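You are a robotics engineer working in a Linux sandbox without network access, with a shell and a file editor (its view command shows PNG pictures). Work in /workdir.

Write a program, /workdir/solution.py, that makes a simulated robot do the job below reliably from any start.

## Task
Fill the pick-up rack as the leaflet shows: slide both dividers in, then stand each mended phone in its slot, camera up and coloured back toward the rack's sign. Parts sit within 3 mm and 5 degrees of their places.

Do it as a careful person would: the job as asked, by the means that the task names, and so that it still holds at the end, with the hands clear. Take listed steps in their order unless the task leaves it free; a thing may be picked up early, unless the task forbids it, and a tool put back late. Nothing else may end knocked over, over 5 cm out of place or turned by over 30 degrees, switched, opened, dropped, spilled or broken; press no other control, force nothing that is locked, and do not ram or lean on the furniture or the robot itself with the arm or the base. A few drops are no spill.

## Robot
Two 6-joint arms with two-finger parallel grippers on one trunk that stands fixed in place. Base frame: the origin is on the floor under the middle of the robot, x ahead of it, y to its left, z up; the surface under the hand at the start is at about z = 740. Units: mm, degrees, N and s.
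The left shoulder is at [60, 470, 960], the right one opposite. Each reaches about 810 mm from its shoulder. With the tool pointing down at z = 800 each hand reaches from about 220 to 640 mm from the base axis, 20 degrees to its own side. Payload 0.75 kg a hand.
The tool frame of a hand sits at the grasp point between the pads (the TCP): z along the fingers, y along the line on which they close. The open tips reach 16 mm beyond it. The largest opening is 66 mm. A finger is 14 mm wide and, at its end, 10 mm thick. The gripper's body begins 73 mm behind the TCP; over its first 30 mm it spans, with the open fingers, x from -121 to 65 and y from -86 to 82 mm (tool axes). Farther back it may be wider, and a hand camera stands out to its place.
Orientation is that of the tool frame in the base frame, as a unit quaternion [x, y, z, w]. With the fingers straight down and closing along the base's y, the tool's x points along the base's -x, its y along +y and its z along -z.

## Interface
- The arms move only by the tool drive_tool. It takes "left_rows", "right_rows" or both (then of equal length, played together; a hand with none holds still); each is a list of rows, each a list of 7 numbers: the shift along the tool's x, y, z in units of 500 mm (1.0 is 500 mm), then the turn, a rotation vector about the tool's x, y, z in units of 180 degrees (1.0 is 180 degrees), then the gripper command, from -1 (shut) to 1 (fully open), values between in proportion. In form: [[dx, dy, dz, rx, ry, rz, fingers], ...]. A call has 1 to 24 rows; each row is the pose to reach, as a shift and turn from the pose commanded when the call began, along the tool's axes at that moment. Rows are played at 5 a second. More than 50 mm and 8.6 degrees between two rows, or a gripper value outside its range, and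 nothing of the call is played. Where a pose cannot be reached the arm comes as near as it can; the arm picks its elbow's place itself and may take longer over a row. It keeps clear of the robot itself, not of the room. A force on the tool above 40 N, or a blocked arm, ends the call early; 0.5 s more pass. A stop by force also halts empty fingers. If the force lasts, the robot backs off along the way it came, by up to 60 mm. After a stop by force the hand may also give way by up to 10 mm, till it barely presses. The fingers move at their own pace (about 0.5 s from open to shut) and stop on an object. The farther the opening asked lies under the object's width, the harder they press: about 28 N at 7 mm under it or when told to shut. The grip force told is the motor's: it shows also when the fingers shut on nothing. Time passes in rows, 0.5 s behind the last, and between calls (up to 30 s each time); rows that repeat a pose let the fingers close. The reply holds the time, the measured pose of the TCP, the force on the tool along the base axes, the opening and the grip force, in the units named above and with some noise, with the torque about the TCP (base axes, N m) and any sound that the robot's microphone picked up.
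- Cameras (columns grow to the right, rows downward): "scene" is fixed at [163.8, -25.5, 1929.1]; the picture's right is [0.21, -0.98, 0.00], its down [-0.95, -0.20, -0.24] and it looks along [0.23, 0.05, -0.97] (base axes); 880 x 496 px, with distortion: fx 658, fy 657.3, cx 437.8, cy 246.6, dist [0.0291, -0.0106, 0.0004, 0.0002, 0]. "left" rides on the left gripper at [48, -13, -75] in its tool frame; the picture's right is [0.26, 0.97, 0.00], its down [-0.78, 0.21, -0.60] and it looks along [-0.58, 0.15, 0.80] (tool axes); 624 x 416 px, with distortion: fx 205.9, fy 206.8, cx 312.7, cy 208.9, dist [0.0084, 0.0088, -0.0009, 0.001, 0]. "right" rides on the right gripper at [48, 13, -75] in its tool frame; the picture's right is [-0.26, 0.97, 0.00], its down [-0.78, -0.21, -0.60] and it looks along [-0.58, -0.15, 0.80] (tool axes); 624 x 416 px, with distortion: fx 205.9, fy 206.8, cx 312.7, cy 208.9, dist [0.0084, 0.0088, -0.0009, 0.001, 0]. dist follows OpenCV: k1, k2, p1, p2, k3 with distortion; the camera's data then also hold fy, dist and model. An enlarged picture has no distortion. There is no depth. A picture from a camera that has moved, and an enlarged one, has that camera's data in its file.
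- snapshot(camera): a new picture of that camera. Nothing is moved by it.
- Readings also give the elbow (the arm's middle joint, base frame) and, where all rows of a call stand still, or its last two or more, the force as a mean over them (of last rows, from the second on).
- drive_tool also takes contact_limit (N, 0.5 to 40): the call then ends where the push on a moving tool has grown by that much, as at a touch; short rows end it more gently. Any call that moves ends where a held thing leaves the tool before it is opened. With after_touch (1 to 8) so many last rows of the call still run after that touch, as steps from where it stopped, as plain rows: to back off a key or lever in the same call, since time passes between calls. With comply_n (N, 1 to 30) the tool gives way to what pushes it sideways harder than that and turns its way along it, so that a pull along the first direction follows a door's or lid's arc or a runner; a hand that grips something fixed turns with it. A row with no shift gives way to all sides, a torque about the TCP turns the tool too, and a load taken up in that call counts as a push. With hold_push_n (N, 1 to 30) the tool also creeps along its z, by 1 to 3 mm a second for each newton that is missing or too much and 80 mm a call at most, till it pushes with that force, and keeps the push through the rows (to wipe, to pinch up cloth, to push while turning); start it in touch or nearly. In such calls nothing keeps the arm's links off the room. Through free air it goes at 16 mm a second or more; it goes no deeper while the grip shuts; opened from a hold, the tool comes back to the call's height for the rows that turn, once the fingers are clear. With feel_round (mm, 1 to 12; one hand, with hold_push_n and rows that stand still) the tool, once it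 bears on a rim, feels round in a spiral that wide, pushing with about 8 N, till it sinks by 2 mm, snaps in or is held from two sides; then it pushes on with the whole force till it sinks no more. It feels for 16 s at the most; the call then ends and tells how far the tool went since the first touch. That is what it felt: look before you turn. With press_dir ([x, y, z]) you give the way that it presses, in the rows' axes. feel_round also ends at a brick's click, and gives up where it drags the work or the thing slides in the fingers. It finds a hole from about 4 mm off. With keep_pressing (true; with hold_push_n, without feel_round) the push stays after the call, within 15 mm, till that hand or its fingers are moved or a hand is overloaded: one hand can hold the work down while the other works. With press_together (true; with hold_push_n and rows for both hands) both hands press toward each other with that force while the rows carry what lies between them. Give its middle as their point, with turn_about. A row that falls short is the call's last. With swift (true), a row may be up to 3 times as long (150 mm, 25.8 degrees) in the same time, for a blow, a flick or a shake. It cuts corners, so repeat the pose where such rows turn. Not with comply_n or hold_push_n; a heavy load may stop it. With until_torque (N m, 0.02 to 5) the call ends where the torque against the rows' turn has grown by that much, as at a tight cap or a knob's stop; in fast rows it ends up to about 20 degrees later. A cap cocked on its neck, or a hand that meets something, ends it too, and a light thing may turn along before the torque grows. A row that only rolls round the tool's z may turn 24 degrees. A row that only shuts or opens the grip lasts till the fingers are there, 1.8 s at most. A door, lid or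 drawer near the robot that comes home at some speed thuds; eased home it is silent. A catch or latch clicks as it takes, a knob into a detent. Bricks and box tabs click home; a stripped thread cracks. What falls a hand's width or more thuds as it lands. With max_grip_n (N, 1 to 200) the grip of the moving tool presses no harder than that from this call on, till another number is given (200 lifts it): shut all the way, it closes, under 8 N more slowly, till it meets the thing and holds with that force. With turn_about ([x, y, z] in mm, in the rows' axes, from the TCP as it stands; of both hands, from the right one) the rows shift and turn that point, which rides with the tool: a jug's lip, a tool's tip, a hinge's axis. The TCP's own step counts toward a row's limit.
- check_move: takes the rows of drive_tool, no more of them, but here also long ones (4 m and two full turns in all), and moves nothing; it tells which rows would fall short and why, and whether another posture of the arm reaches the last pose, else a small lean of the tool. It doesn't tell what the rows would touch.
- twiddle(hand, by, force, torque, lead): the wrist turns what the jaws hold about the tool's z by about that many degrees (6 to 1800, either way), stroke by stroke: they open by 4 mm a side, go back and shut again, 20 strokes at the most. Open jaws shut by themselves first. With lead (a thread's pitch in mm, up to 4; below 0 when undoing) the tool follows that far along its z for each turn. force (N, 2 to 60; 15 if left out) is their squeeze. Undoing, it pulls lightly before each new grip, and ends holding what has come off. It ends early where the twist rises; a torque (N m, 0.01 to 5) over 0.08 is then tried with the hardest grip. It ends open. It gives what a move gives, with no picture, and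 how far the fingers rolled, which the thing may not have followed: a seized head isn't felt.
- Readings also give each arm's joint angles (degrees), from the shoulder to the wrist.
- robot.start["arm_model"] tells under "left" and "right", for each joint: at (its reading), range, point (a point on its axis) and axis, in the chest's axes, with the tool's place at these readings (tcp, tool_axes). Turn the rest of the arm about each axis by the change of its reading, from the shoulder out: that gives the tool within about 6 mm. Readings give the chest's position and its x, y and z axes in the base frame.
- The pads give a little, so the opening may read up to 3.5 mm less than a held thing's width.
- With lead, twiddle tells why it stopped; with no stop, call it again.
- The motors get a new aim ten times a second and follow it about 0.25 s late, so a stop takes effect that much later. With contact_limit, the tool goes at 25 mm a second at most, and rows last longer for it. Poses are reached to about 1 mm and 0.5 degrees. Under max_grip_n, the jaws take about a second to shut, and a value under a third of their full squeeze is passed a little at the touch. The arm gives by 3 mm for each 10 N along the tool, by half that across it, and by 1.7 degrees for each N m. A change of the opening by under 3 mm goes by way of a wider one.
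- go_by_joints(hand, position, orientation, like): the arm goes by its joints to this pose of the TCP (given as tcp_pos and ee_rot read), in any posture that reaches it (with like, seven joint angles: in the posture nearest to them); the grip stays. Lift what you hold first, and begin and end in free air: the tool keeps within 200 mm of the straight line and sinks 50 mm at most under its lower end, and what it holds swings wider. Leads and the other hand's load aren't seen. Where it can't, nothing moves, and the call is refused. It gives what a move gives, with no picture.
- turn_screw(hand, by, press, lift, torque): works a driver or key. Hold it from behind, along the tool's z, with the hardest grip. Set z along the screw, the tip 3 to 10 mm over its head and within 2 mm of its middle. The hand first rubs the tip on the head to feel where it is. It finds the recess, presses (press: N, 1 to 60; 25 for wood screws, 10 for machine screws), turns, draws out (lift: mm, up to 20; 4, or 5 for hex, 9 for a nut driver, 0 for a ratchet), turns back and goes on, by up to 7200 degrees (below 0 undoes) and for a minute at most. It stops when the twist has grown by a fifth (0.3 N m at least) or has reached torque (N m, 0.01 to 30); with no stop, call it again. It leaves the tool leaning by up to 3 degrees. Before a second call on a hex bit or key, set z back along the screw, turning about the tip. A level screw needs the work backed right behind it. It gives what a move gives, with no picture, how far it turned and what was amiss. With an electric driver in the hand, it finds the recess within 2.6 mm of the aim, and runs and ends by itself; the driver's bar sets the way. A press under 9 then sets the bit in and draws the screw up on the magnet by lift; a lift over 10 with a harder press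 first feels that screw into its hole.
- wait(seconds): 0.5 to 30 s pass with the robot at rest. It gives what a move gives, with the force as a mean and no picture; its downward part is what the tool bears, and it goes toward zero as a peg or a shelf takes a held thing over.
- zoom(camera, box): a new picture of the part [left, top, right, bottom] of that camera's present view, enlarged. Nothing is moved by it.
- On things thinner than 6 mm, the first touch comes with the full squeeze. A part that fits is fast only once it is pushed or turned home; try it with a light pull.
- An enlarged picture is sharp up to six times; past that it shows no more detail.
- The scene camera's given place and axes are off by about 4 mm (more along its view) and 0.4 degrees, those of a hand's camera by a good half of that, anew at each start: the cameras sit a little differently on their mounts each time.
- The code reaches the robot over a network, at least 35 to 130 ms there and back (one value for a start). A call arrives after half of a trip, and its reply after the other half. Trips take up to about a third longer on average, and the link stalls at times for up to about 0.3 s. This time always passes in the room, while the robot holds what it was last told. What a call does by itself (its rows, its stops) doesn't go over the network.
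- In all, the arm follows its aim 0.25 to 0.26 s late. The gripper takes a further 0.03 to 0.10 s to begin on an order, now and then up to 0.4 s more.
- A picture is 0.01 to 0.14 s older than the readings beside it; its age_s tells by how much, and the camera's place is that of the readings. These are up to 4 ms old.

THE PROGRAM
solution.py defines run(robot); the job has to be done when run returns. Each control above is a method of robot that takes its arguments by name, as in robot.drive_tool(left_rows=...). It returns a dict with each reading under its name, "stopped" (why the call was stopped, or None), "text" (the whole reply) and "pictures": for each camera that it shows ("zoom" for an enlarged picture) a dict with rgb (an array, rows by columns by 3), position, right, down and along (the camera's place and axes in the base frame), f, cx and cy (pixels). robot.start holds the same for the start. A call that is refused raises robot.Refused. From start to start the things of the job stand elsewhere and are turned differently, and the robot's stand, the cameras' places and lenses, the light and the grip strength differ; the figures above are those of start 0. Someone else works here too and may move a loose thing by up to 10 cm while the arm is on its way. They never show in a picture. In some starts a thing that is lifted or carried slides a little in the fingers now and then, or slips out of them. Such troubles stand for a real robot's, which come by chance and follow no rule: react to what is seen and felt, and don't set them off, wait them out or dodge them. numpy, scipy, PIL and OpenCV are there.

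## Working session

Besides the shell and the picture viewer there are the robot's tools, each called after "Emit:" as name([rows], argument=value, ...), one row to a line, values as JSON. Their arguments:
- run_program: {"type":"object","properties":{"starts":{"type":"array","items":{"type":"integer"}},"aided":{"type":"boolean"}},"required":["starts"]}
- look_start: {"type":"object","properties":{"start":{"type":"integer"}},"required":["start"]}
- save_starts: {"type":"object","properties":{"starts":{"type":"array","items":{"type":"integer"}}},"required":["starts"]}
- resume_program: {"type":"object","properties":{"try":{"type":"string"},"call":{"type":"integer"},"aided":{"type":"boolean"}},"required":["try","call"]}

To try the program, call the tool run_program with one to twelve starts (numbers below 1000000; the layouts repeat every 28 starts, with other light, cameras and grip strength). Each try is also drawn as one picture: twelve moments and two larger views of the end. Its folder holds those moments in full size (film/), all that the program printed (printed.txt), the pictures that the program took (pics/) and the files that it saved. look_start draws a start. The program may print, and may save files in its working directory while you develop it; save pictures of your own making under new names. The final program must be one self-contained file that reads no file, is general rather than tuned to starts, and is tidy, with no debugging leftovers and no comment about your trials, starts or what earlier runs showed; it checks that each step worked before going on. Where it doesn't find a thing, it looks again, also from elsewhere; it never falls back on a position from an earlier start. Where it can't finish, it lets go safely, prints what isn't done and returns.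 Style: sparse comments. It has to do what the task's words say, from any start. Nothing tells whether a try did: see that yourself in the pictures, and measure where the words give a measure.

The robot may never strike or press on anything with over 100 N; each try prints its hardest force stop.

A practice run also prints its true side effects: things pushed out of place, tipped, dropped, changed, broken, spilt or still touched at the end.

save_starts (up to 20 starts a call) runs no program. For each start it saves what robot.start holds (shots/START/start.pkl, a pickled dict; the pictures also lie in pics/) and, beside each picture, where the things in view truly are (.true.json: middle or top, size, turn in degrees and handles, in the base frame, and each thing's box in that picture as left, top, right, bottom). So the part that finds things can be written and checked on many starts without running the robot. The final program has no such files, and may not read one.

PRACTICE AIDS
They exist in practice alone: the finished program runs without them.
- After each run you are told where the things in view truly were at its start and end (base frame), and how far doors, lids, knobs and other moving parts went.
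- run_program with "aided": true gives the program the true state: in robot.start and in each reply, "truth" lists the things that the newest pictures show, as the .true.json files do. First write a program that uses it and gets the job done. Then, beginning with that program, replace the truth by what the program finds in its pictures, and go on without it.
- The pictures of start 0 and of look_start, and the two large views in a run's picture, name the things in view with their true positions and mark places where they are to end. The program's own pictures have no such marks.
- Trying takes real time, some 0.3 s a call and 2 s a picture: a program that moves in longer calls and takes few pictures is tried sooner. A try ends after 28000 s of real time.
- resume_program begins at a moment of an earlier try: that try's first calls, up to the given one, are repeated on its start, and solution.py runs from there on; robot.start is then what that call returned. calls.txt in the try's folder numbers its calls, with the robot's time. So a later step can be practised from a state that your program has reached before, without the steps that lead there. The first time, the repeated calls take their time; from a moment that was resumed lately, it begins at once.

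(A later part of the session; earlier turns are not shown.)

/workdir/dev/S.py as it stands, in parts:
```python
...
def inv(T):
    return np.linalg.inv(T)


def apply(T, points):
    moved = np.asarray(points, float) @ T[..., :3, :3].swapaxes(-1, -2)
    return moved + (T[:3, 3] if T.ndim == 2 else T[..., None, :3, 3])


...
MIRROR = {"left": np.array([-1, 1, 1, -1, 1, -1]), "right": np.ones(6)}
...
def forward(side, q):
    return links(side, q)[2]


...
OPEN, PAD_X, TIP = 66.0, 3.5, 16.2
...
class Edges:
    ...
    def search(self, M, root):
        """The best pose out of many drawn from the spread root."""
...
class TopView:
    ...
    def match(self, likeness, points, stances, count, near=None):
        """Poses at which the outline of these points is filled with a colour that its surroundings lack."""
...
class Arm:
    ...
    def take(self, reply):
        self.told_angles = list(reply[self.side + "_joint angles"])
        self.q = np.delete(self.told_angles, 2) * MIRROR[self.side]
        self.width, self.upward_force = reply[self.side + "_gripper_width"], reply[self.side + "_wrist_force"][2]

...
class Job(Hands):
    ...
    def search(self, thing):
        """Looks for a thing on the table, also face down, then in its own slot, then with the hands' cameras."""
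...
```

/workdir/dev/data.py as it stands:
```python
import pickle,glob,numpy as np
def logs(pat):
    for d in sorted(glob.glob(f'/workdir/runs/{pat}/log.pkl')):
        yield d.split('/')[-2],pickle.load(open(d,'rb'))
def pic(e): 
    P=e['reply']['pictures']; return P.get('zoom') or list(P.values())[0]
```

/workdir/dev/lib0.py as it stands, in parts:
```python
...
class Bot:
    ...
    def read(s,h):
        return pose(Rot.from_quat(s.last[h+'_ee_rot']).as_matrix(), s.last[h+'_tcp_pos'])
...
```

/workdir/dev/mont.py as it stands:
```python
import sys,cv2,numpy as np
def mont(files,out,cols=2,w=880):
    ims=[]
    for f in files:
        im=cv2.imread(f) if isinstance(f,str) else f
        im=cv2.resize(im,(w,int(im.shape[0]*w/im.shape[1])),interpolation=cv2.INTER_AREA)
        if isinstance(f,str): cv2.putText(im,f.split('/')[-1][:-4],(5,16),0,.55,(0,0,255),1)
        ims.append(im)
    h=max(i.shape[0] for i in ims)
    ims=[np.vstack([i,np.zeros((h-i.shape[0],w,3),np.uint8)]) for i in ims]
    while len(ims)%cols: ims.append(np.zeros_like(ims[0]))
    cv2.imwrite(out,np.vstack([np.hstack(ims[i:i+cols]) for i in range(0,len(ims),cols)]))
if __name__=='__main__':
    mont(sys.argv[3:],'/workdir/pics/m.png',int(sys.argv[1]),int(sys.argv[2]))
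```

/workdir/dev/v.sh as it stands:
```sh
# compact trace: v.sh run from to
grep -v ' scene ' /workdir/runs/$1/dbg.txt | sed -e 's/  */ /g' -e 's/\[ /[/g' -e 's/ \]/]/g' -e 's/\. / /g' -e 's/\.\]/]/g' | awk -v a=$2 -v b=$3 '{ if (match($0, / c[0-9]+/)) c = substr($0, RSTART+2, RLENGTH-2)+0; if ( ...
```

```bash
cd /workdir/dev; sh v.sh 018_start2 341 396 150 | head -70
```

```text
 grip c341 left 66.0 w 66.2 0.1
 go c341-342 left at [626.1 217.6 820.3] q [-29 45 74 28 34 -54] off [0.7 -5.9 -1.7 0.2 -0 -0.5] w 66.2
 f208 c343 left black phone q 0.72 col 0.8 plain 0.97 end 3.14 d [-0.4 -0.1 -2.9 3.3 0.5 -1.7] err [0.1 2.5 0.1] yaw -0.3 (tilt 9/9)
 f209 c343 left black phone q 0.72 col 0.8 plain 0.97 end 3.14 d [-0.4 -0.1 -2.9 3.3 0.5 -1.7] err [0.1 2.5 0.1] yaw -0.4 (tilt 9/9)
 line c344 left off [2.2 -5.5 -2.4 0.7 -0.1 0.2] F [-16.4 7.8 5.6] w 66.2
 f210 c345 left black phone q 0.65 col 0.6 plain 0.95 end 3.23 d [1.2 1.5 1.7 -0 0.4 0.1] err [1.7 1.6 1.9] yaw -0.3 (tilt 9/9)
 f211 c345 left black phone q 0.65 col 0.6 plain 0.95 end 3.23 d [1.2 1.6 1.6 -0 0.4 0.1] err [1.7 1.6 1.9] yaw -0.3 (tilt 9/9)
 line c346 left off [0.7 -1 0.5 0.2 -0.1 0.3] F [-20 9.9 5.3] w 66.2
 line c347 left off [0.8 -1.3 -1 0.1 0.1 -0] F [-21.1 11.1 6.4] w 66.2
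 line c348 left off [0.2 -1.3 -0.9 0.2 0.1 -0.3] F [-22.2 11.1 6.1] w 66.2
 grip c349 left 0 w 58.4 32.7
 HOLD left wide tip [-0 2.9 -4] dir [-0 6.4 -7.7] q [-26 60 57 30 32 -52]
 line c350 left off [-2.9 0.4 -5.5 0.1 -0.2 -0.3] F [23 -11.8 -9.8] w 58.4
 f212 c351 left black phone q 0.42 col 0.6 d [-0.2 -1.5 0.1 0.4 -7.9 -0.2] err [0.7 2.5 1.1] yaw 0.1 (tilt 9/10)
 f213 c351 left black phone q 0.37 col 0.6 d [1.8 2.9 -2.3 -0.3 -1.2 -0.2] err [5.1 0.6 -1.3] yaw -0.0 (tilt 3/10)
 f214 c352 left black phone q 0.28 col 2.4 d [-0 22.6 -8.4 2.6 -0.7 1] err [-4 1.7 -23] yaw 1.0 (tilt 79/10)
 f215 c352 left black phone q 0.38 col 2.3 d [-0.2 22.6 -11.3 -22.6 -0.3 1.1] err [2.2 2.1 -24.7] yaw 0.8 (tilt 84/10)
 f216 c352 left black phone q 0.68 col 1.2 d [0.3 13.9 -12.9 -19.7 0.2 1.3] err [3.6 1.7 -18.3] yaw 0.9 (tilt 61/10)
 f217 c352 left black phone q 0.16 col 0.8 d [-0.3 15.7 12.8 11.1 -2.1 -3.6] err [21.2 3.5 6.9] yaw -2.8 (tilt 11/10)
 f218 c352 left black phone q 0.40 col 0.7 d [2 2.8 -1.8 0.1 -1.9 -0.8] err [5 0.4 -0.8] yaw -0.6 (tilt 3/10)
 f219 c352 left black phone q 0.35 col 0.6 d [1.2 3.3 -2.6 -19.8 -5.1 0.1] err [6.4 1.3 0] yaw -0.6 (tilt 6/10)
 f220 c352 left black phone q 0.22 col 0.5 d [0.7 -8 17.1 -17.7 1.1 -0.1] err [-14.5 1.2 10.1] yaw 0.6 (tilt 21/10)
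 f221 c352 left black phone q 0.25 col 0.8 d [0.8 1.7 -8 -26.8 0.4 -0.1] err [10.1 1.9 -0.6] yaw 0.3 (tilt 32/10)
 f222 c352 left black phone q 0.24 col 0.9 d [0.1 -10.8 -15.3 -4.5 0.7 -0.4] err [15 2.5 -11.1] yaw 0.7 (tilt 74/10)
 > hand_over 352 t 436.3 left
 go c352-354 left at [451.3 127.6 951.5] q [-18 39 93 -94 84 -90] off [-4.7 0.5 -0.4 -0.4 -0.6 -0.3] w 58.4
 f223 c355 left black phone q 0.09 col 3.6 d [-2.1 1.9 -0.9 1.8 -1.2 8] err [1.7 -18.8 8.6] yaw -22.3 (tilt 44/110)
 f224 c355 left black phone q 0.24 col 0.8 d [0.2 -4.1 1.6 -7.4 0.2 -0.6] err [2.5 -13.2 4.7] yaw -10.5 (tilt 44/110)
 f225 c356 left black phone q 0.00 col 2.1 d [0 0 0 0 -0 -0] err [13.9 5 13.3] yaw -9.8 (tilt 87/110)
 f226 c356 left black phone q 0.19 col 2.1 d [0.7 5.1 -3.4 2.8 -0.1 -0.1] err [17.8 -1.8 18.2] yaw -10.4 (tilt 71/110)
 f227 c356 left black phone q 0.21 col 5.1 d [-0.2 9 -3.7 14.2 -2.5 1.9] err [15.9 -13.1 20.1] yaw -14.9 (tilt 53/110)
 f228 c356 left black phone q 0.27 col 3.2 d [-1.5 -1.2 -8.7 0.3 -3.1 5.5] err [12 -9.7 16.7] yaw -19.7 (tilt 51/110)
 f229 c356 left black phone q 0.31 col 0.9 d [-0.5 -4.5 2.6 -4.4 0.1 0.5] err [1.4 -12.7 4.4] yaw -12.0 (tilt 43/110)
 f230 c356 left black phone q 0.15 col 4.7 d [-0.7 -1.5 12.5 -6.9 0.6 2.1] err [-9.3 -12.5 -6.8] yaw -14.3 (tilt 43/110)
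 f231 c356 left black phone q 0.24 col 1.9 d [1 -8.7 8.1 20.3 -2.4 -3] err [-4.5 -5.8 -5.9] yaw -5.8 (tilt 66/110)
 f232 c356 left black phone q 0.48 col 1.8 d [1 -20.6 5.2 -0 -2 -1.9] err [3 -0.1 0.5] yaw -6.7 (tilt 66/110)
 f233 c356 left black phone q 0.29 col 1.8 d [-0 -3 -4.1 -0.1 -0.4 1.9] err [-10.7 -12.4 -9.4] yaw -10.2 (tilt 79/110)
Trying again: the black phone lies askew in the left hand.
 > recover 356 t 445.2
 go c356-357 left at [362 139.5 996.8] q [-48 18 78 0 83 -90] off [-0.7 -2.8 -1.8 0.9 -0.2 -0.2] w 58.4
 > hand_over 364 t 451.3 left
 go c364-366 left at [453.2 100.5 934.2] q [-22 40 99 -109 78 -96] off [-1.1 1.6 0.7 -0.8 -0.1 -0.1] w 58.4
 f242 c367 left black phone q 0.12 col 2.5 d [0.4 0.8 -0.4 0.8 0.2 -1.4] err [7.7 -16.4 6] yaw -13.8 (tilt 58/104)
 f243 c367 left black phone q 0.18 col 2.9 d [0.4 14.2 -2.5 0.5 -0 0.2] err [10.4 -29.3 8.9] yaw -16.8 (tilt 59/104)
 f244 c368 left black phone q 0.21 col 2.1 d [1.9 5.6 -0.3 4.1 -0.8 0.2] err [20.8 8.7 10.9] yaw -15.5 (tilt 90/104)
 f245 c368 left black phone q 0.22 col 2.1 d [0.2 -0.5 -0.1 9.9 -0.7 0.1] err [15.8 2.1 10] yaw -16.0 (tilt 76/104)
 f246 c368 left black phone q 0.19 col 2.1 d [0.7 38.6 -12.4 18.9 -0.8 0.1] err [45.5 -21.8 30.7] yaw -16.8 (tilt 64/104)
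 f247 c368 left black phone q 0.24 col 2.4 d [1.3 20.2 -10.4 -3.8 1.3 -2.2] err [27.5 -24.1 18.4] yaw -11.4 (tilt 64/104)
 f248 c368 left black phone q 0.24 col 2.7 d [-0.4 13.6 -7.6 -4 -0.2 2.3] err [14.2 -27.9 12.1] yaw -20.5 (tilt 60/104)
 f249 c368 left black phone q 0.19 col 2.3 d [-0.7 -8.1 -1.3 3.6 0.3 2] err [3.9 -10.3 4.3] yaw -20.2 (tilt 58/104)
 f250 c368 left black phone q 0.23 col 2.3 d [-0 0.7 22 8.5 -0.3 -0.3] err [-20.3 -7 -11.6] yaw -15.3 (tilt 65/104)
 f251 c368 left black phone q 0.40 col 1.8 d [1.3 -14.4 5.2 -0.1 -1.8 -2] err [-1.8 -3 -2.3] yaw -10.5 (tilt 70/104)
 f252 c368 left black phone q 0.31 col 1.9 d [0.6 -3 -8.5 0.2 -2.1 -0.8] err [-9.7 -18.6 -5.1] yaw -10.4 (tilt 80/104)
Trying again: the black phone lies askew in the left hand.
 > recover 368 t 461.0
 go c368-370 left at [362 139.5 996.8] q [-48 17 78 -0 84 -97] off [-1.4 -0.1 -10.9 1.7 0.2 -0.4] w 58.4
 > put_back 377 t 468.2 left
 go c377-379 left at [730.2 300 842.9] q [-8 55 74 -136 37 146] off [-19.7 -25.8 8.8 2.5 -2.2 -2.3] w 58.4
 STOPPED 380 stopped in row 10 (left hand): the force on the tool passed its limit at 40 N (the readings are from after the stop); the commanded pose 
Trying again: the left hand has met something.
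 > recover 381 t 482.9
 MOVED c382 label [538.0, 370.0, 815.0] -90.0 -> [532.0, 369.0, 815.0] -95.0 tilt 0
 go c381-383 left at [362 139.5 996.8] q [-48 20 78 0 84 152] off [3.2 -3 13.5 0.9 -1 0.5] w 58.4
 > put_back 390 t 490.0 left
 MOVED c391 label feeder [581.0, 370.0, 777.0] -90.0 -> [575.0, 365.0, 777.0] -95.0 tilt 0
 go c390-392 left at [744.9 219.5 857.6] q [-26 62 56 97 28 -145] off [13.3 20.4 7.7 -1.3 1.4 1.1] w 58.4
 line c393 left off [7.8 0.3 -0.8 0.2 0.7 0.2] F [-10.9 5.8 7.1] w 58.4
 MOVED c394 black mended phone [751.0, 211.0, 794.0] -81.0 -> [765.0, 201.0, 744.0] -69.0 tilt 0
 grip c394 left 66.0 w 66.0 0.0
 line c395 left off [1.3 -4.9 -2.3 0.6 0.4 0] F [19.9 -9.6 -11.3] w 66.0
```

```bash
cd /workdir/runs/018_start2; python3 ../../dev/mont.py 3 520 f210_c345.jpg f212_c351.jpg f213_c351.jpg f216_c352.jpg f218_c352.jpg f232_c356.jpg
```

```text
(no output)
```

View /workdir/pics/m.png

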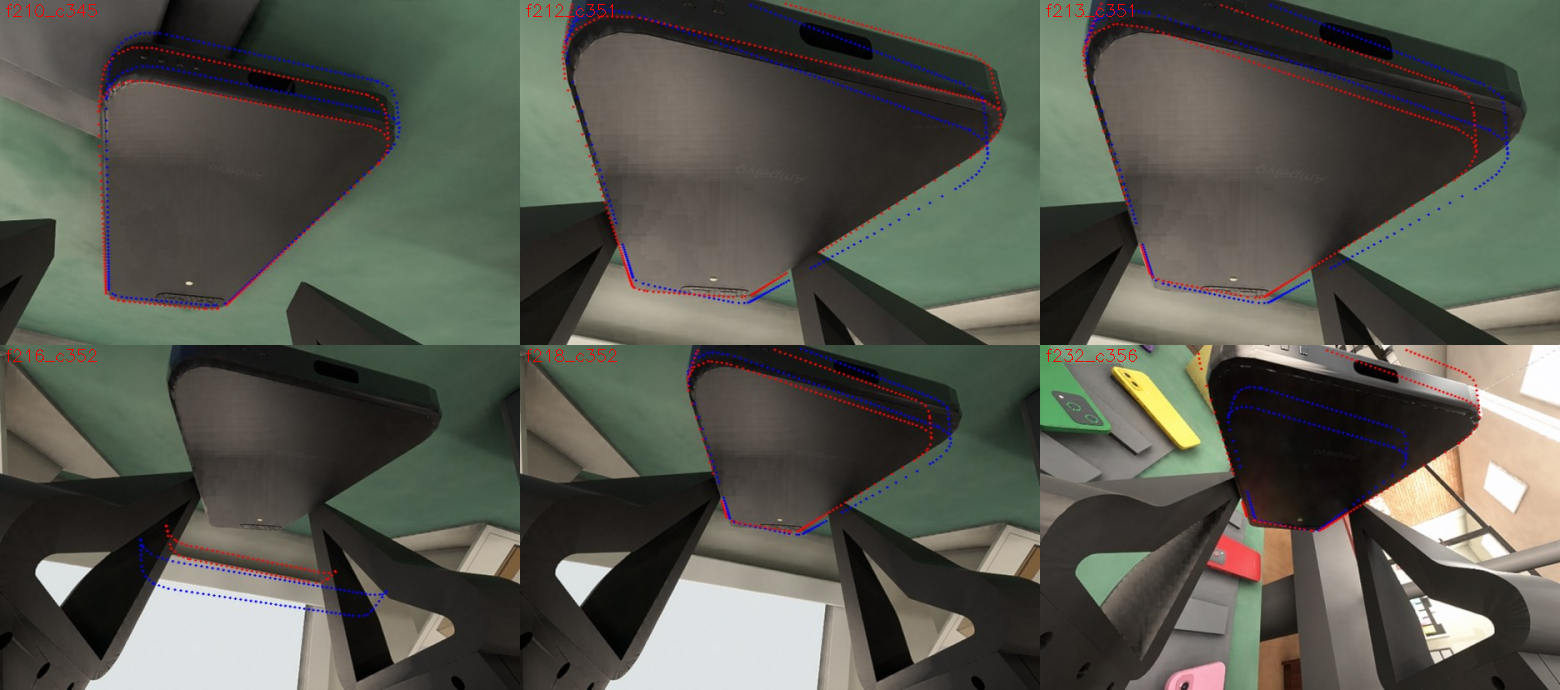

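```bash
cd /workdir; ls pics | head -50; ls runs | head -40; ls notes* *.md 2>/dev/null
```

```text
a.png
b.png
m.png
m0.png
m12.png
m4.png
m8.png
002_start0
003_start0
004_start0
005_start0
005_start2
005_start3
005_start4
006_start10
006_start11
006_start13
006_start5
006_start7
006_start8
007_start0
007_start7
008_start11
009_start11
010_start11
010_start2
011_start11
012_start11
013_start11
014_start1
014_start5
015_start1
015_start10
015_start5
016_start1
016_start10
016_start5
016_start9
017_start0
017_start1
017_start10
017_start2
017_start5
017_start9
018_start0
018_start1
018_start10
```

```bash
cd /workdir/dev; grep -n 'get round' ../runs/018_start8/dbg.txt | head -3; grep -B9 'get round' ../runs/018_start8/dbg.txt | sed -e 's/  */ /g' -e 's/\[ /[/g' -e 's/ \]/]/g' -e 's/\. / /g' | cut -c1-140 | head -44
```

```text
404:Trying again: the fingers do not get round the black phone.
430:Trying again: the fingers do not get round the black phone.
457:Trying again: the fingers do not get round the black phone.
 f165 c307 left black phone q 0.82 col 0.4 plain 0.88 end 0.55 d [0.3 -7.1 -8.6 1.3 -2.7 0.9] err [1.6 -5.6 -7.4] yaw 1.7 (tilt 10/12)
 line c308 left off [0 -4.9 -0.4 -0.2 0.3 0.6] F [6.4 -2.5 5.5] w 66.1
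 f166 c309 left black phone q 0.89 col 0.4 plain 0.80 end 2.24 d [-0.3 2.7 2.9 -2.5 1.7 -1.4] err [-1 -4.9 -4.5] yaw 0.2 (tilt 12/12)
 line c310 left off [-2.6 -0.9 -7.1 0.1 -0.7 0.1] F [23.3 -5.4 -5.9] w 66.1
 line c311 left off [0.8 -0.4 3.1 0.1 0 0.] F [-12 3.2 3.3] w 66.1
 line c312 left off [-1.7 -0.7 -6.4 0.1 -0.2 0.6] F [-22.1 7.6 10.3] w 65.9
 line c313 left off [-1.8 -1 -6 0.2 -0.3 0.7] F [7 2.4 13.4] w 65.8
 grip c313 left 66.0 w 65.8 0.0
 line c314 left off [0.2 -1.4 0.2 0.1 0.1 -0.4] F [-2.9 -0.5 -9.2] w 66.1
Trying again: the fingers do not get round the black phone.
--
 go c327-328 left at [601.5 330.9 829.7] q [-14 50 54 -1 76 -6.] off [-0.9 -4.2 -2.8 -0.4 -0.2 -0.2] w 66.1
 f178 c329 left black phone q 0.88 col 0.4 plain 0.88 end 0.54 d [-0 -5.3 -7.3 -0.7 -0.1 -0.2] err [-0.1 -5.2 -6.] yaw 0.6 (tilt 13/12)
 line c330 left off [0.6 -4.4 -0.4 0.2 -0.2 0.8] F [5.4 -1.8 4.8] w 66.1
 f179 c331 left black phone q 0.82 col 0.4 plain 0.82 end 0.80 d [-1 0.7 2.5 -1 -1 -0.6] err [-1 -5.5 -3.3] yaw 0.0 (tilt 12/12)
 line c332 left off [0.2 -1.2 0.8 0.4 0 0.4] F [5.9 -1.4 4.8] w 66.1
 line c333 left off [0.1 -1.6 -10.3 -0.2 0.1 1.2] F [-18.5 6.8 18.6] w 65.6
 line c334 left off [0.1 -1.5 -9.3 0.1 0.1 1.3] F [-18.9 5.8 18.2] w 65.7
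 grip c334 left 66.0 w 65.7 0.0
 line c335 left off [0.1 0.7 -0.5 -0.2 0.1 -1.7] F [-3.6 0.8 -8.1] w 66.1
Trying again: the fingers do not get round the black phone.
--
 go c349-350 left at [577.7 334.2 822.6] q [-14 44 66 -1 68 -6.] off [-1.6 -2.9 -1.5 -0.1 -0.3 -0.1] w 66.1
 f192 c351 left black phone q 0.83 col 0.4 plain 0.91 end 2.15 d [-0.6 1 2.4 -0.1 0.1 -0.1] err [-1.5 -5.1 -3.7] yaw 0.5 (tilt 13/12)
 line c352 left off [1.5 -1.7 1.3 0 0.1 -0.] F [-21.1 5.1 4.4] w 66.1
 f193 c353 left black phone q 0.86 col 0.3 plain 0.80 end 0.87 d [1.1 -2.7 -1.5 1.3 -0.8 0.9] err [1.4 -5 -5.3] yaw 1.4 (tilt 12/12)
 line c354 left off [0.6 0 0.4 0 0.1 0.2] F [-25.4 5.8 2.3] w 66.1
 line c355 left off [-2.7 -0.3 -12.4 0 -0.4 1.1] F [-11.6 3.2 18.8] w 65.6
 line c356 left off [-2.9 -0.7 -12.4 0.1 -0.6 1.3] F [-3.2 2.6 19.] w 65.6
 grip c356 left 66.0 w 65.6 0.1
 line c357 left off [-1.1 1.7 -2.5 -0.3 -0.3 -1.5] F [0.7 -0.4 -8.2] w 66.1
Trying again: the fingers do not get round the black phone.
--
 f205 c371 left black phone q 0.84 col 0.4 plain 0.87 end 0.66 d [-0.8 -3.9 -6.2 -2.3 2 -1.2] err [-1.6 -5.4 -4.8] yaw -0.5 (tilt 15/12)
 line c372 left off [0.5 -5.3 1.4 -0.3 0.3 0.2] F [5.6 -2.1 4.1] w 66.1
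 f206 c373 left black phone q 0.85 col 0.4 plain 0.81 end -1.02 d [-0.6 0.4 1.2 0.5 -2.2 0.3] err [-2.1 -5.5 -3.5] yaw -0.0 (tilt 13/12)
 line c374 left off [-2.3 -2.3 -0.4 0.1 -0.4 0.2] F [-24.1 5.7 3.3] w 66.1
 line c375 left off [-2.2 -0.9 -1.9 -0 -0.4 0.1] F [20.5 -4.7 -7.2] w 66.1
 line c376 left off [-0.6 -0.3 -8.9 0 -0.2 -0.] F [-9.4 2.9 13.6] w 66.0
 line c377 left off [-0.8 -0.4 -8.4 0 -0.2 0.3] F [-26.2 6.8 14.5] w 66.0
 grip c377 left 66.0 w 66.0 0.1
 line c378 left off [-0.8 2.4 -1.6 -0 -0.3 -0.5] F [3.5 -0.6 -7.4] w 66.1
Trying again: the fingers do not get round the black phone.
--
```

```bash
cd /workdir/runs/018_start8; grep -B12 'get round' dbg.txt | grep -E ' f[0-9]+ .*left' | awk '{print $1, $2, $4, $7}' | tr '\n' ';'; ls film | head -3; python3 ../../dev/mont.py 3 520 f165_c307.jpg f166_c309.jpg f179_c331.jpg f193_c353.jpg f206_c373.jpg; ls pics | head -5
```

```text
f165 c307 black 0.82;f166 c309 black 0.89;f178 c329 black 0.88;f179 c331 black 0.82;f191 c349 black 0.87;f192 c351 black 0.83;f193 c353 black 0.86;f205 c371 black 0.84;f206 c373 black 0.85;f218 c392 black 0.85;f219 c394 black 0.77;f231 c413 black 0.85;f232 c415 black 0.82;f233 c417 black 0.87;f312 c569 green 0.90;f633 c969 black 0.85;f634 c971 black 0.78;f638 c981 black 0.86;f639 c983 black 0.78;f643 c994 black 0.85;f644 c996 black 0.80;00_0s.png
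01_53s.png
02_91s.png
000_left.json
000_left.png
000_right.json
000_right.png
000_scene.json
```

View /workdir/pics/m.png

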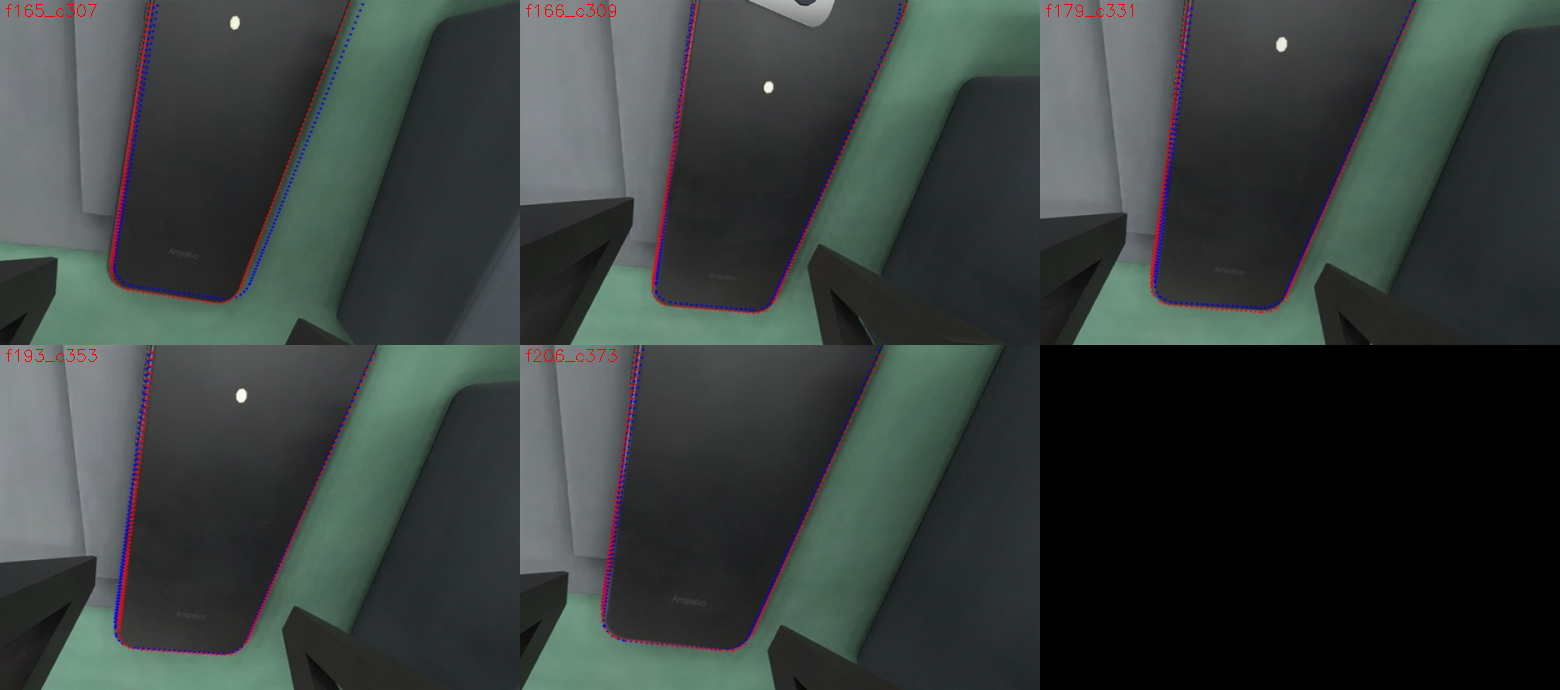

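```bash
cd /workdir/dev; cat t58.py; cat dv.py
```

```text
from replay import *
import re
# for every wide pick: fingertip heights (true frame) and bite at the moment before the grip
for d in ['017_start10','017_start9','017_start5','017_start1']:
    log=pickle.load(open(f'/workdir/runs/{d}/log.pkl','rb')); txt=open(f'/workdir/runs/{d}/dbg.txt').read().split('\n')
    fits={e['n']:e for e in log if 'fit' in e}; mode=None
    for i,l in enumerate(txt):
        if l.startswith(' > '): mode=l.split()[1]
        m=re.match(r'  f(\d+) c\d+ (left|right) (\w+) phone q \S+ .* err \[(.*?)\] yaw \S+ \(tilt (\d+)/(\d+)',l)
        if m and mode=='pick': last=m
        g=re.match(r'    grip c(\d+) (left|right) (\S+) w (\S+)',l)
        if g and mode=='pick' and 'line' in txt[i-1]+txt[i-2] and 'phone' in [t for t in txt[:i] if t.startswith(' > pick')][-1] and int(g.group(1))-fits[int(last.group(1))]['call']<14 and ('HOLD' in txt[i+1] or 'Trying' in txt[i+2]+txt[i+3]) and int(g.group(1))>fits[int(last.group(1))]['call']:
            e=fits[int(last.group(1))]; side=g.group(2)
            ln=[t for t in txt[i-2:i] if 'line' in t][-1]; c=int(re.search(r'c(\d+)',ln).group(1))
            r=[x for x in log if 'reply' in x and x['call']==c][0]['reply']; q=np.delete(r[side+'_joint angles'],2)*MIRROR[side]
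            lens=inv(forward(side,e['q']))@e['told']
            tool=e['T']@inv(lens)@inv(forward(side,e['q']))@forward(side,q); P=e['T']@e['fit'][0]; G=inv(P)@tool
            dz=float(last.group(4).split()[2]); tz=apply(tool,TIPS)[:,2]-dz-740
            print(d[4:],c,last.group(3)[:3],'tilt',last.group(6),'bite',(4+apply(G,TIPS)[:,2]*-1).round(1),'z',tz.round(1),re.sub(r'\s+',' ',ln[ln.index('off'):]).replace('off ','')[:90],'OK' if 'HOLD' in txt[i+1] else 'FAIL')
from S import *
from data import *
from mont import mont
import time
np.set_printoptions(suppress=True,linewidth=200,precision=2)
def nominal(h):
    return twist(np.array([48,-12.8,-75,-31.14,-23.99,72.42]) if h=='left' else np.array([48,12.8,-75,-25.67,-33.42,100.78]))
def handview(e,h,w=66):
    v=View(pic(e)); v.read=v.told@inv(nominal(h))
    v.blockers=[(fingers_solid(w,3),inv(nominal(h)))]
    return v
def draw(view,items,k=1.5,im=None):
    if im is None: im=cv2.resize(view.image[:,:,::-1].astype(np.uint8),None,fx=k,fy=k,interpolation=cv2.INTER_CUBIC)
    for solid,M,col in items:
        X,u,n,_=view.edge_points(solid,M,4)
        for p in u: cv2.circle(im,tuple(((p+.5)*k*8-4).astype(int).tolist()),7,col,-1,cv2.LINE_AA,3)
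    return im
def truth_rack(tr):
    t=[t for t in tr if t['name']=='pick-up rack'][0]; return pose(rz(t['yaw']),[*t['centre'][:2],740])
def truth_phone(tr,c):
    t=[t for t in tr if t['name']==c+' mended phone'][0]; return pose(rz(t['yaw']),t['centre']),t['tilt']
```

```bash
cd /workdir/dev; cat > t65.py <<'E'
from replay import *
import re,sys,glob
np.set_printoptions(precision=1)
# every wide pick: fingertips in the phone's frame at the end of the descent
for d in sorted(x.split('/')[-1] for x in glob.glob('/workdir/runs/%s_start*'%sys.argv[1])):
    log=pickle.load(open(f'/workdir/runs/{d}/log.pkl','rb')); txt=open(f'/workdir/runs/{d}/dbg.txt').read().split('\n')
    fits={e['n']:e for e in log if 'fit' in e}; mode=None; last=None; ok=[]
    for i,l in enumerate(txt):
        if l.startswith(' > '): mode=l.split()[1]; last=None
        m=re.match(r'  f(\d+) c\d+ (left|right) (\w+) phone q \S+ .* err \[(.*?)\] yaw \S+ \(tilt (\d+)/(\d+)',l)
        if m and mode=='pick' and (not last or fits[int(m.group(1))]['call']!=fits[int(last.group(1))]['call']): last=m
        g=re.match(r'    grip c(\d+) (left|right) (\S+) w (\S+)',l)
        if g and mode=='pick' and last and 'line' in txt[i-1] and ('HOLD' in txt[i+1] or 'round' in txt[i+2]+txt[i+3]):
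            e=fits[int(last.group(1))]; side=g.group(2)
            ln=txt[i-1]; c=int(re.search(r'c(\d+)',ln).group(1))
            r=[x for x in log if 'reply' in x and x['call']==c][0]['reply']; q=np.delete(r[side+'_joint angles'],2)*MIRROR[side]
            lens=inv(forward(side,e['q']))@e['told']
            tool=e['T']@inv(lens)@inv(forward(side,e['q']))@forward(side,q); P=e['T']@e['fit'][0]; G=inv(P)@tool
            err=np.array(last.group(4).split(),float); tips=np.array([[PAD_X,-33,TIP],[PAD_X,33,TIP]]); tz=apply(tool,tips)[:,2]-err[2]-740
            off=np.array(re.search(r'off \[(.*?)\]',ln).group(1).split(),float)
            good='HOLD' in txt[i+1]
            s='%s c%d %s %s roll %.0f pitch %.0f pz %.0f x %s bite %s z %s short %.1f tilt %.0f err %s Fz %.0f %s'%(d[9:],c,side[0],last.group(3)[:3],np.degrees(np.arcsin(P[2,0])),np.degrees(np.arcsin(P[2,1])),P[2,3]-err[2]-740,apply(G,tips)[:,0],4-apply(G,tips)[:,2],tz,-off[2],np.degrees(np.arccos(-tool[2,2])),err,r[side+'_wrist_force'][2],'OK' if good else 'FAIL')
            if not good or len(sys.argv)>2 or ok[-1:]==[0]: print(re.sub(r'\s+',' ',s).replace('[ ','[').replace(' ]',']'))
            ok.append(int(good)); last=None
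E
python3 t65.py 018
```

```text
0 c542 l pin roll 1 pitch 8 pz 14 x [-35.9 29.6] bite [5.4 -2.8] z [14.8 23.5] short 5.2 tilt 8 err [-0.3 2.1 -2.8] Fz 26 FAIL
0 c566 l pin roll -0 pitch 9 pz 14 x [-35.6 29.9] bite [8.3 -0.2] z [14.4 22.7] short 3.1 tilt 7 err [-0.4 3.1 -3.3] Fz 22 FAIL
0 c587 l pin roll -0 pitch 9 pz 14 x [-37.7 27.8] bite [4.7 -3.4] z [16. 23.7] short 5.4 tilt 7 err [-0.4 2.7 -3.4] Fz 26 FAIL
0 c608 l pin roll 0 pitch 9 pz 14 x [-36.9 28.5] bite [6.4 -2.3] z [15.8 24.6] short 3.8 tilt 8 err [-0.9 3.2 -3.2] Fz 22 FAIL
0 c629 l pin roll -0 pitch 9 pz 14 x [-35. 30.4] bite [7.1 -1.4] z [15.5 23.5] short 4.0 tilt 7 err [-0.1 3.2 -3.4] Fz 20 FAIL
0 c649 l pin roll -0 pitch 9 pz 14 x [-34.1 31.7] bite [7.4 2.7] z [10.7 15.1] short 1.4 tilt 4 err [-1.1 3.1 -3.4] Fz 7 OK
1 c565 l blu roll -18 pitch 3 pz 19 x [-35.4 30.6] bite [-3. -2.6] z [35.7 15.] short 5.6 tilt 25 err [-3.3 0.3 -1.6] Fz 10 FAIL
1 c593 l blu roll -18 pitch 3 pz 19 x [-33.7 32.3] bite [-3. -2.7] z [36.8 15.7] short 5.5 tilt 20 err [-3. 0.2 -1.1] Fz 10 FAIL
1 c623 l blu roll -18 pitch 3 pz 19 x [-34.3 31.7] bite [-2.1 -1.7] z [36.6 15.5] short 5.9 tilt 20 err [-2.9 0.1 -1.2] Fz 14 FAIL
1 c651 l blu roll -18 pitch 3 pz 19 x [-35.3 30.7] bite [-3.6 -3.1] z [36.1 15.3] short 4.8 tilt 25 err [-2.5 0.3 -0.4] Fz 10 FAIL
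1 c660 l bla roll -1 pitch -2 pz 15 x [-32.6 33.4] bite [9.5 9.6] z [10.1 9.1] short 1.0 tilt 2 err [-4. 1.8 -2.5] Fz 5 OK
12 c300 r gre roll -12 pitch 0 pz 4 x [33.7 -32.3] bite [1.9 1.5] z [-0.7 13.] short 4.7 tilt 12 err [-6.4 -6.4 0.1] Fz 12 FAIL
12 c318 r gre roll 1 pitch 1 pz 4 x [37.6 -28.3] bite [7.7 3.5] z [0.7 4.] short 2.3 tilt 3 err [-5.6 -6.4 -2.6] Fz 9 FAIL
12 c339 r gre roll -10 pitch 1 pz 4 x [35.6 -30.4] bite [1.3 1.1] z [0.7 12.1] short 5.8 tilt 14 err [-7.1 -6. -2.3] Fz 13 FAIL
12 c429 l pin roll 0 pitch -8 pz 13 x [-32.8 33.2] bite [10.1 10.1] z [6.6 7.1] short -0.5 tilt 2 err [-0.9 -1.2 -3.4] Fz 5 OK
3 c412 l bla roll 4 pitch 1 pz 6 x [33.7 -32.3] bite [-0.8 -0.7] z [13.2 8.1] short 5.4 tilt 12 err [1. -4.2 -3.5] Fz 17 FAIL
3 c429 l bla roll 4 pitch 1 pz 6 x [33.3 -32.7] bite [-0. 0.1] z [12.2 7.4] short 6.2 tilt 12 err [0.2 -3.7 -4.5] Fz 21 FAIL
3 c508 l red roll 0 pitch 0 pz 15 x [-34. 32.] bite [10.8 10.9] z [8.1 8.2] short -0.3 tilt 1 err [-3.1 -4.9 -3.] Fz 5 OK
4 c153 r ora roll -0 pitch 0 pz 4 x [-31.6 34.4] bite [-0.9 -1.] z [9.1 8.9] short 2.8 tilt 48 err [-2.2 3. -1.4] Fz 13 FAIL
4 c267 l blu roll -0 pitch -0 pz 15 x [-29.4 36.5] bite [6.7 11.1] z [12.5 7.7] short 0.4 tilt 30 err [0.3 9. 0.3] Fz 4 OK
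4 c584 r gre roll 1 pitch -0 pz 15 x [-42.2 23.8] bite [-5.6 -6.4] z [24.3 25.7] short 11.6 tilt 48 err [-1.3 1.6 -2.6] Fz 16 FAIL
4 c602 r gre roll 0 pitch 1 pz 15 x [33.6 -32.2] bite [11.1 6.7] z [7.4 11.6] short -0.5 tilt 49 err [0.2 2.1 -1.8] Fz 7 OK
6 c584 l yel roll -1 pitch 0 pz 15 x [-22.2 43.8] bite [-8.7 -8.1] z [27.6 26.4] short 10.6 tilt 50 err [3. 6.6 0.5] Fz 20 FAIL
8 c313 l bla roll -12 pitch -2 pz 12 x [-31.2 34.1] bite [8.2 -0.8] z [14.8 10.2] short 6.0 tilt 4 err [-1. -4.9 -4.5] Fz 13 FAIL
8 c334 l bla roll -12 pitch -2 pz 12 x [-33.1 31.1] bite [9.6 -5.5] z [14.4 16.2] short 9.3 tilt 3 err [-1. -5.5 -3.3] Fz 18 FAIL
8 c356 l bla roll -12 pitch -0 pz 12 x [-34.4 29.9] bite [7.7 -7.3] z [15.7 16.8] short 12.4 tilt 1 err [1.4 -5. -5.3] Fz 19 FAIL
8 c377 l bla roll -13 pitch -3 pz 12 x [-32.5 31.8] bite [12.7 -2.2] z [12.5 13.1] short 8.4 tilt 3 err [-2.1 -5.5 -3.5] Fz 14 FAIL
8 c398 l bla roll -13 pitch -2 pz 12 x [-32.5 31.8] bite [10.4 -4.5] z [13.2 13.8] short 9.3 tilt 2 err [-1.4 -4.7 -3.3] Fz 17 FAIL
8 c420 l bla roll -12 pitch -2 pz 12 x [-31.9 32.5] bite [8.3 -6.4] z [14.5 15.5] short 10.3 tilt 8 err [-1.3 -4.7 -3.6] Fz 18 FAIL
8 c428 l pin roll -16 pitch 0 pz 12 x [-31.9 34.1] bite [2.4 2.2] z [22.1 4.6] short 1.5 tilt 15 err [-2.4 -0.9 -2.4] Fz 16 OK
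8 c974 l bla roll -12 pitch -2 pz 12 x [-32.8 31.5] bite [8.5 -6.3] z [15.3 16.3] short 10.0 tilt 2 err [-0.3 -5.2 -3.4] Fz 18 FAIL
8 c986 l bla roll -12 pitch -2 pz 12 x [-32.7 31.6] bite [15.9 1.1] z [8.4 9.6] short 3.1 tilt 2 err [-0.6 -5.3 -3.8] Fz 9 FAIL
8 c999 l bla roll -12 pitch -2 pz 12 x [-32.5 31.8] bite [10.5 -4.4] z [13.1 13.9] short 9.2 tilt 2 err [-1.6 -5.1 -3.4] Fz 18 FAIL
8 c1011 l bla roll -12 pitch -2 pz 12 x [-31.4 32.8] bite [15.9 0.7] z [8.4 9.6] short 1.9 tilt 12 err [-0.5 -5. -3.1] Fz 9 OK
```

```bash
cd /workdir/runs; for a in 0:535 1:558 3:405 8:420 12:295 8:307; do s=${a%:*}; c=${a#*:}; grep -E "^  f[0-9]+ c[0-9]+ scene (pink|black|blue|green) phone" 018_start$s/dbg.txt | awk -v c=$c '{n=substr($2,2)+0; if (n<c && n>c-40) print $1"_"$2, $4}' | tr '\n' ';' | cut -c1-300; echo; done
```

```text
f276_c502 green;f277_c503 pink;f287_c526 green;f288_c527 pink;f289_c528 black;f290_c529 black;f291_c530 black;f292_c531 black;

f351_c519 green;f352_c520 green;f353_c521 pink;f354_c522 black;f364_c541 blue;f365_c542 green;f366_c543 green;f367_c544 green;f368_c545 green;f369_c546 pink;f370_c547 black;f371_c548 black;f372_c549 black;f373_c550 black;


f208_c382 green;f209_c383 pink;f210_c384 pink;f211_c385 pink;f212_c386 pink;f213_c387 black;f221_c403 green;f222_c404 pink;f223_c405 pink;f224_c406 pink;f225_c407 pink;f226_c408 black;

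f167_c277 blue;f168_c277 blue;f169_c277 blue;f177_c287 green;f178_c288 pink;f179_c289 black;

f159_c305 blue;f160_c305 blue;f161_c305 blue;
```

```bash
cd /workdir/runs; python3 ../dev/mont.py 4 390 018_start0/f288_c527.jpg 018_start1/f364_c541.jpg $(ls 018_start3/f*_c*.jpg | awk -F_c '{print}' | grep -E "$(grep -E 'scene black' 018_start3/dbg.txt | awk '{n=substr($2,2)+0; if (n>412) print $1}' | head -1)") 018_start8/f226_c408.jpg 018_start8/f222_c404.jpg $(ls 018_start12/f*c29[4-9]*.jpg | tail -2) $(ls 018_start3/f*_c40[6-9].jpg | tail -1)
```

```text
(no output)
```

View /workdir/pics/m.png

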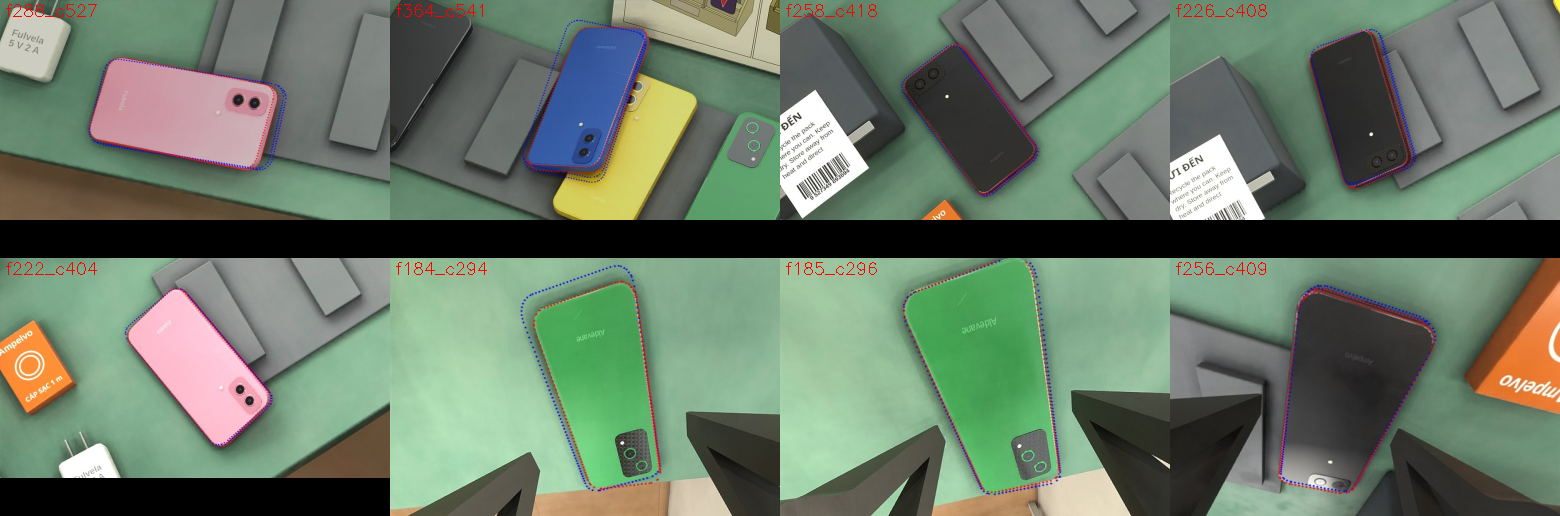

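```bash
cd /workdir/dev; sh v.sh 018_start4 570 585 130; echo; sh v.sh 018_start6 570 585 130
```

```text
 f313 c570 right pink phone q 0.85 col 0.4 d [1.8 0.2 -0.4 0.2 -0.1 0.5] err [-1.4 2.8 -1.5] yaw -0.2 (tilt 90/90)
 f314 c570 right pink phone q 0.87 col 0.4 d [2.5 -3.9 0.2 0.4 -0.2 0.5] err [-0.5 2.6 -5.6] yaw -0.4 (tilt 90/90)
 f315 c571 right rack q 0.71 d [-0 0.1 1.3 -0 0.2 -0] err [-2.2 2.2 1.8] yaw -0.2 (tilt 0/0)
 grip c572 right 18.0 w 18.0 0.0
 line c573 right off [0.5 -0.1 -2 -0 -0.1 -0] F [-1.7 0.2 -9.7] w 18.0
 > review 573 t 718.6 pink phone
 go c573-574 right at [290 -700 1030] q [-45 -6 104 1 83 4] off [4.2 8 2.4 -2.2 0.3 0.4] w 18.0
 CHECK white phone [-0.8 1.6 -0.1] 1.8 mm 0.1 deg TRUE [1 1.1 -0.5] tilt 90
 CHECK blue phone [1 -0 -0] 1.0 mm 0.0 deg TRUE [0 -0.6 -0.5] tilt 90
 CHECK orange phone [0.2 1.8 -0.1] 1.8 mm 0.1 deg TRUE [-0.6 0.9 -0.5] tilt 90
 CHECK pink phone [0.4 1.2 -0] 1.3 mm 0.1 deg TRUE [-0.9 0.4 -0.5] tilt 90
 CHECK black phone [-0.7 0.8 -0] 1.1 mm 0.2 deg TRUE [-1.5 -0.4 -0.5] tilt 90
 > pick 575 t 721.9 green phone
 grip c576 right 66.0 w 65.5 0.2
 go c576-578 right at [512.3 -46.6 806] q [55 52 70 -61 46 -80] off [-0.7 -1.4 0.6 0.9 -0.5 -2.3] w 65.5
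 f332 c579 right green phone q 0.89 col 0.2 plain 0.95 end 3.44 d [-1.5 -0.2 -0.6 -0.6 -0.5 0.1] err [-1.3 1.4 -2.6] yaw 0.1 (tilt
 line c580 right off [-1.5 0.1 -0.6 0.3 -0.6 -0.7] F [-14.2 -18.2 6] w 65.5
 f333 c581 right green phone q 0.88 col 0.2 plain 0.94 end 3.41 d [-0.1 0 -0.1 0.2 -0.2 -0.1] err [-1.3 1.6 -2.6] yaw -0.0 (tilt 1
 line c582 right off [0 -0.1 -0 0.1 0 -0.5] F [-14 -18 6.7] w 65.5
 MOVED c583 green mended phone [619.0, -56.0, 755.0] -94.0 -> [620.0, -51.0, 755.0] -97.0 tilt 0
 MOVED c583 red mended phone [395.0, 75.0, 755.0] 108.0 -> [399.0, 77.0, 755.0] 110.0 tilt 0
 MOVED c583 short phone mat [381.0, 118.0, 745.0] -73.0 -> [384.0, 120.0, 745.0] -71.0 tilt 0
 line c583 right off [6 -8.7 -11.8 1 0.2 -1.6] F [-23.2 -22.1 19.3] w 65.6
 line c584 right off [6 -9.2 -11.6 1.1 0.2 -1.8] F [-13.1 -7.9 15.8] w 65.6
 grip c584 right 66.0 w 65.6 0.4
 line c585 right off [3 -4 -3.7 0.3 0.4 -0.4] F [15.1 19.7 -9.7] w 65.7
Trying again: the fingers do not get round the green phone.
 > recover 585 t 739.8
 grip c585 right 66.0 w 65.7 0.0

 line c570 right off [-0 1.1 1.7 -0.1 -0.1 -0.4] F [4.3 1.5 4.5] w 8.3 foot [0.1 1.3 -4.2]
 f343 c571 right red phone q 0.83 col 0.4 d [1.1 -0.4 -0.9 0.2 -0.5 0.2] err [3.5 4.3 -1.2] yaw 0.2 (tilt 90/90)
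 f344 c571 right red phone q 0.83 col 0.4 d [1.4 -1 -0.7 0.2 -0.4 0.1] err [3.4 4 -1.9] yaw 0.3 (tilt 90/90)
 f345 c572 right rack q 0.76 d [-0.1 0.9 4.3 0.2 -0.1 0] err [3.9 5.6 4.8] yaw -0.2 (tilt 0/0)
 grip c573 right 22.0 w 22.3 0.0
 line c574 right off [0.3 1.1 -8.4 -0.7 0.1 0.2] F [-1.8 -0.1 -9.1] w 22.3
 > review 574 t 732.8 red phone
 go c574-575 right at [290 -700 1030] q [-45 -6 102 -1 85 0] off [0.3 -2.7 -0.6 -0.2 0.4 -0.1] w 22.3
 CHECK white phone [0.7 0.2 0] 0.7 mm 0.2 deg TRUE [0.9 0.1 -0.5] tilt 90
 CHECK blue phone [-0.4 -0 -0] 0.4 mm 0.1 deg TRUE [0.6 0 -0.5] tilt 90
 CHECK orange phone [1.4 0.9 0] 1.7 mm 0.1 deg TRUE [2.3 0 -0.5] tilt 90
 CHECK green phone [-0.3 1.5 0] 1.6 mm 0.4 deg TRUE [0.3 2.1 -0.5] tilt 90
 CHECK pink phone [-1.5 0.3 0] 1.5 mm 0.2 deg TRUE [-1 -0 -0.5] tilt 90
 CHECK black phone [0.1 -0.2 -0] 0.2 mm 0.3 deg TRUE [0.7 -1.1 -0.5] tilt 90
 CHECK red phone [0.2 0.9 0] 0.9 mm 0.2 deg TRUE [-0.3 1.1 -0.5] tilt 90
 > pick 576 t 736.2 yellow phone
 grip c576 left 66.0 w 66.2 0.0
 go c576-578 left at [468.5 -16.6 807] q [-60 51 73 61 34 87] off [-1.7 -2.5 1.6 0.2 -0.2 0.5] w 66.2
 f368 c579 left yellow phone q 0.90 col 1.1 plain 1.00 end 3.59 d [-2.4 0.7 1.9 0.6 1.2 0.2] err [2.7 6.9 -0.2] yaw 0.5 (tilt 1/0)
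 line c580 left off [-0.4 -1.6 0.7 -0.1 -0.3 -0.7] F [-11.1 17.6 6.3] w 66.2
 f369 c581 left yellow phone q 0.91 col 1.0 plain 1.00 end 3.56 d [0.2 0.4 0.7 0.2 0.1 0.1] err [3 6.6 0.5] yaw 0.6 (tilt 1/0)
 line c582 left off [-0.6 -0.4 -0.4 0.1 -0.1 -0.1] F [-11 17.6 7.2] w 66.2
 MOVED c583 short phone mat [368.0, 40.0, 745.0] -85.0 -> [378.0, 34.0, 745.0] -83.0 tilt 0
 line c583 left off [12.3 7.9 -10.7 -0.8 0.9 0.6] F [-18.1 21.9 22.3] w 66.2
 line c584 left off [11.8 8.2 -10.6 -0.7 1.1 1.2] F [-4.9 1.1 19.7] w 66.2
 grip c584 left 66.0 w 66.2 0.0
 line c585 left off [-5.4 1 2.9 0.2 -0.1 0.5] F [11.4 -18.1 -9.3] w 66.2
Trying again: the fingers do not get round the yellow phone.
 > recover 585 t 756.2
 grip c585 left 66.0 w 66.2 0.1
```

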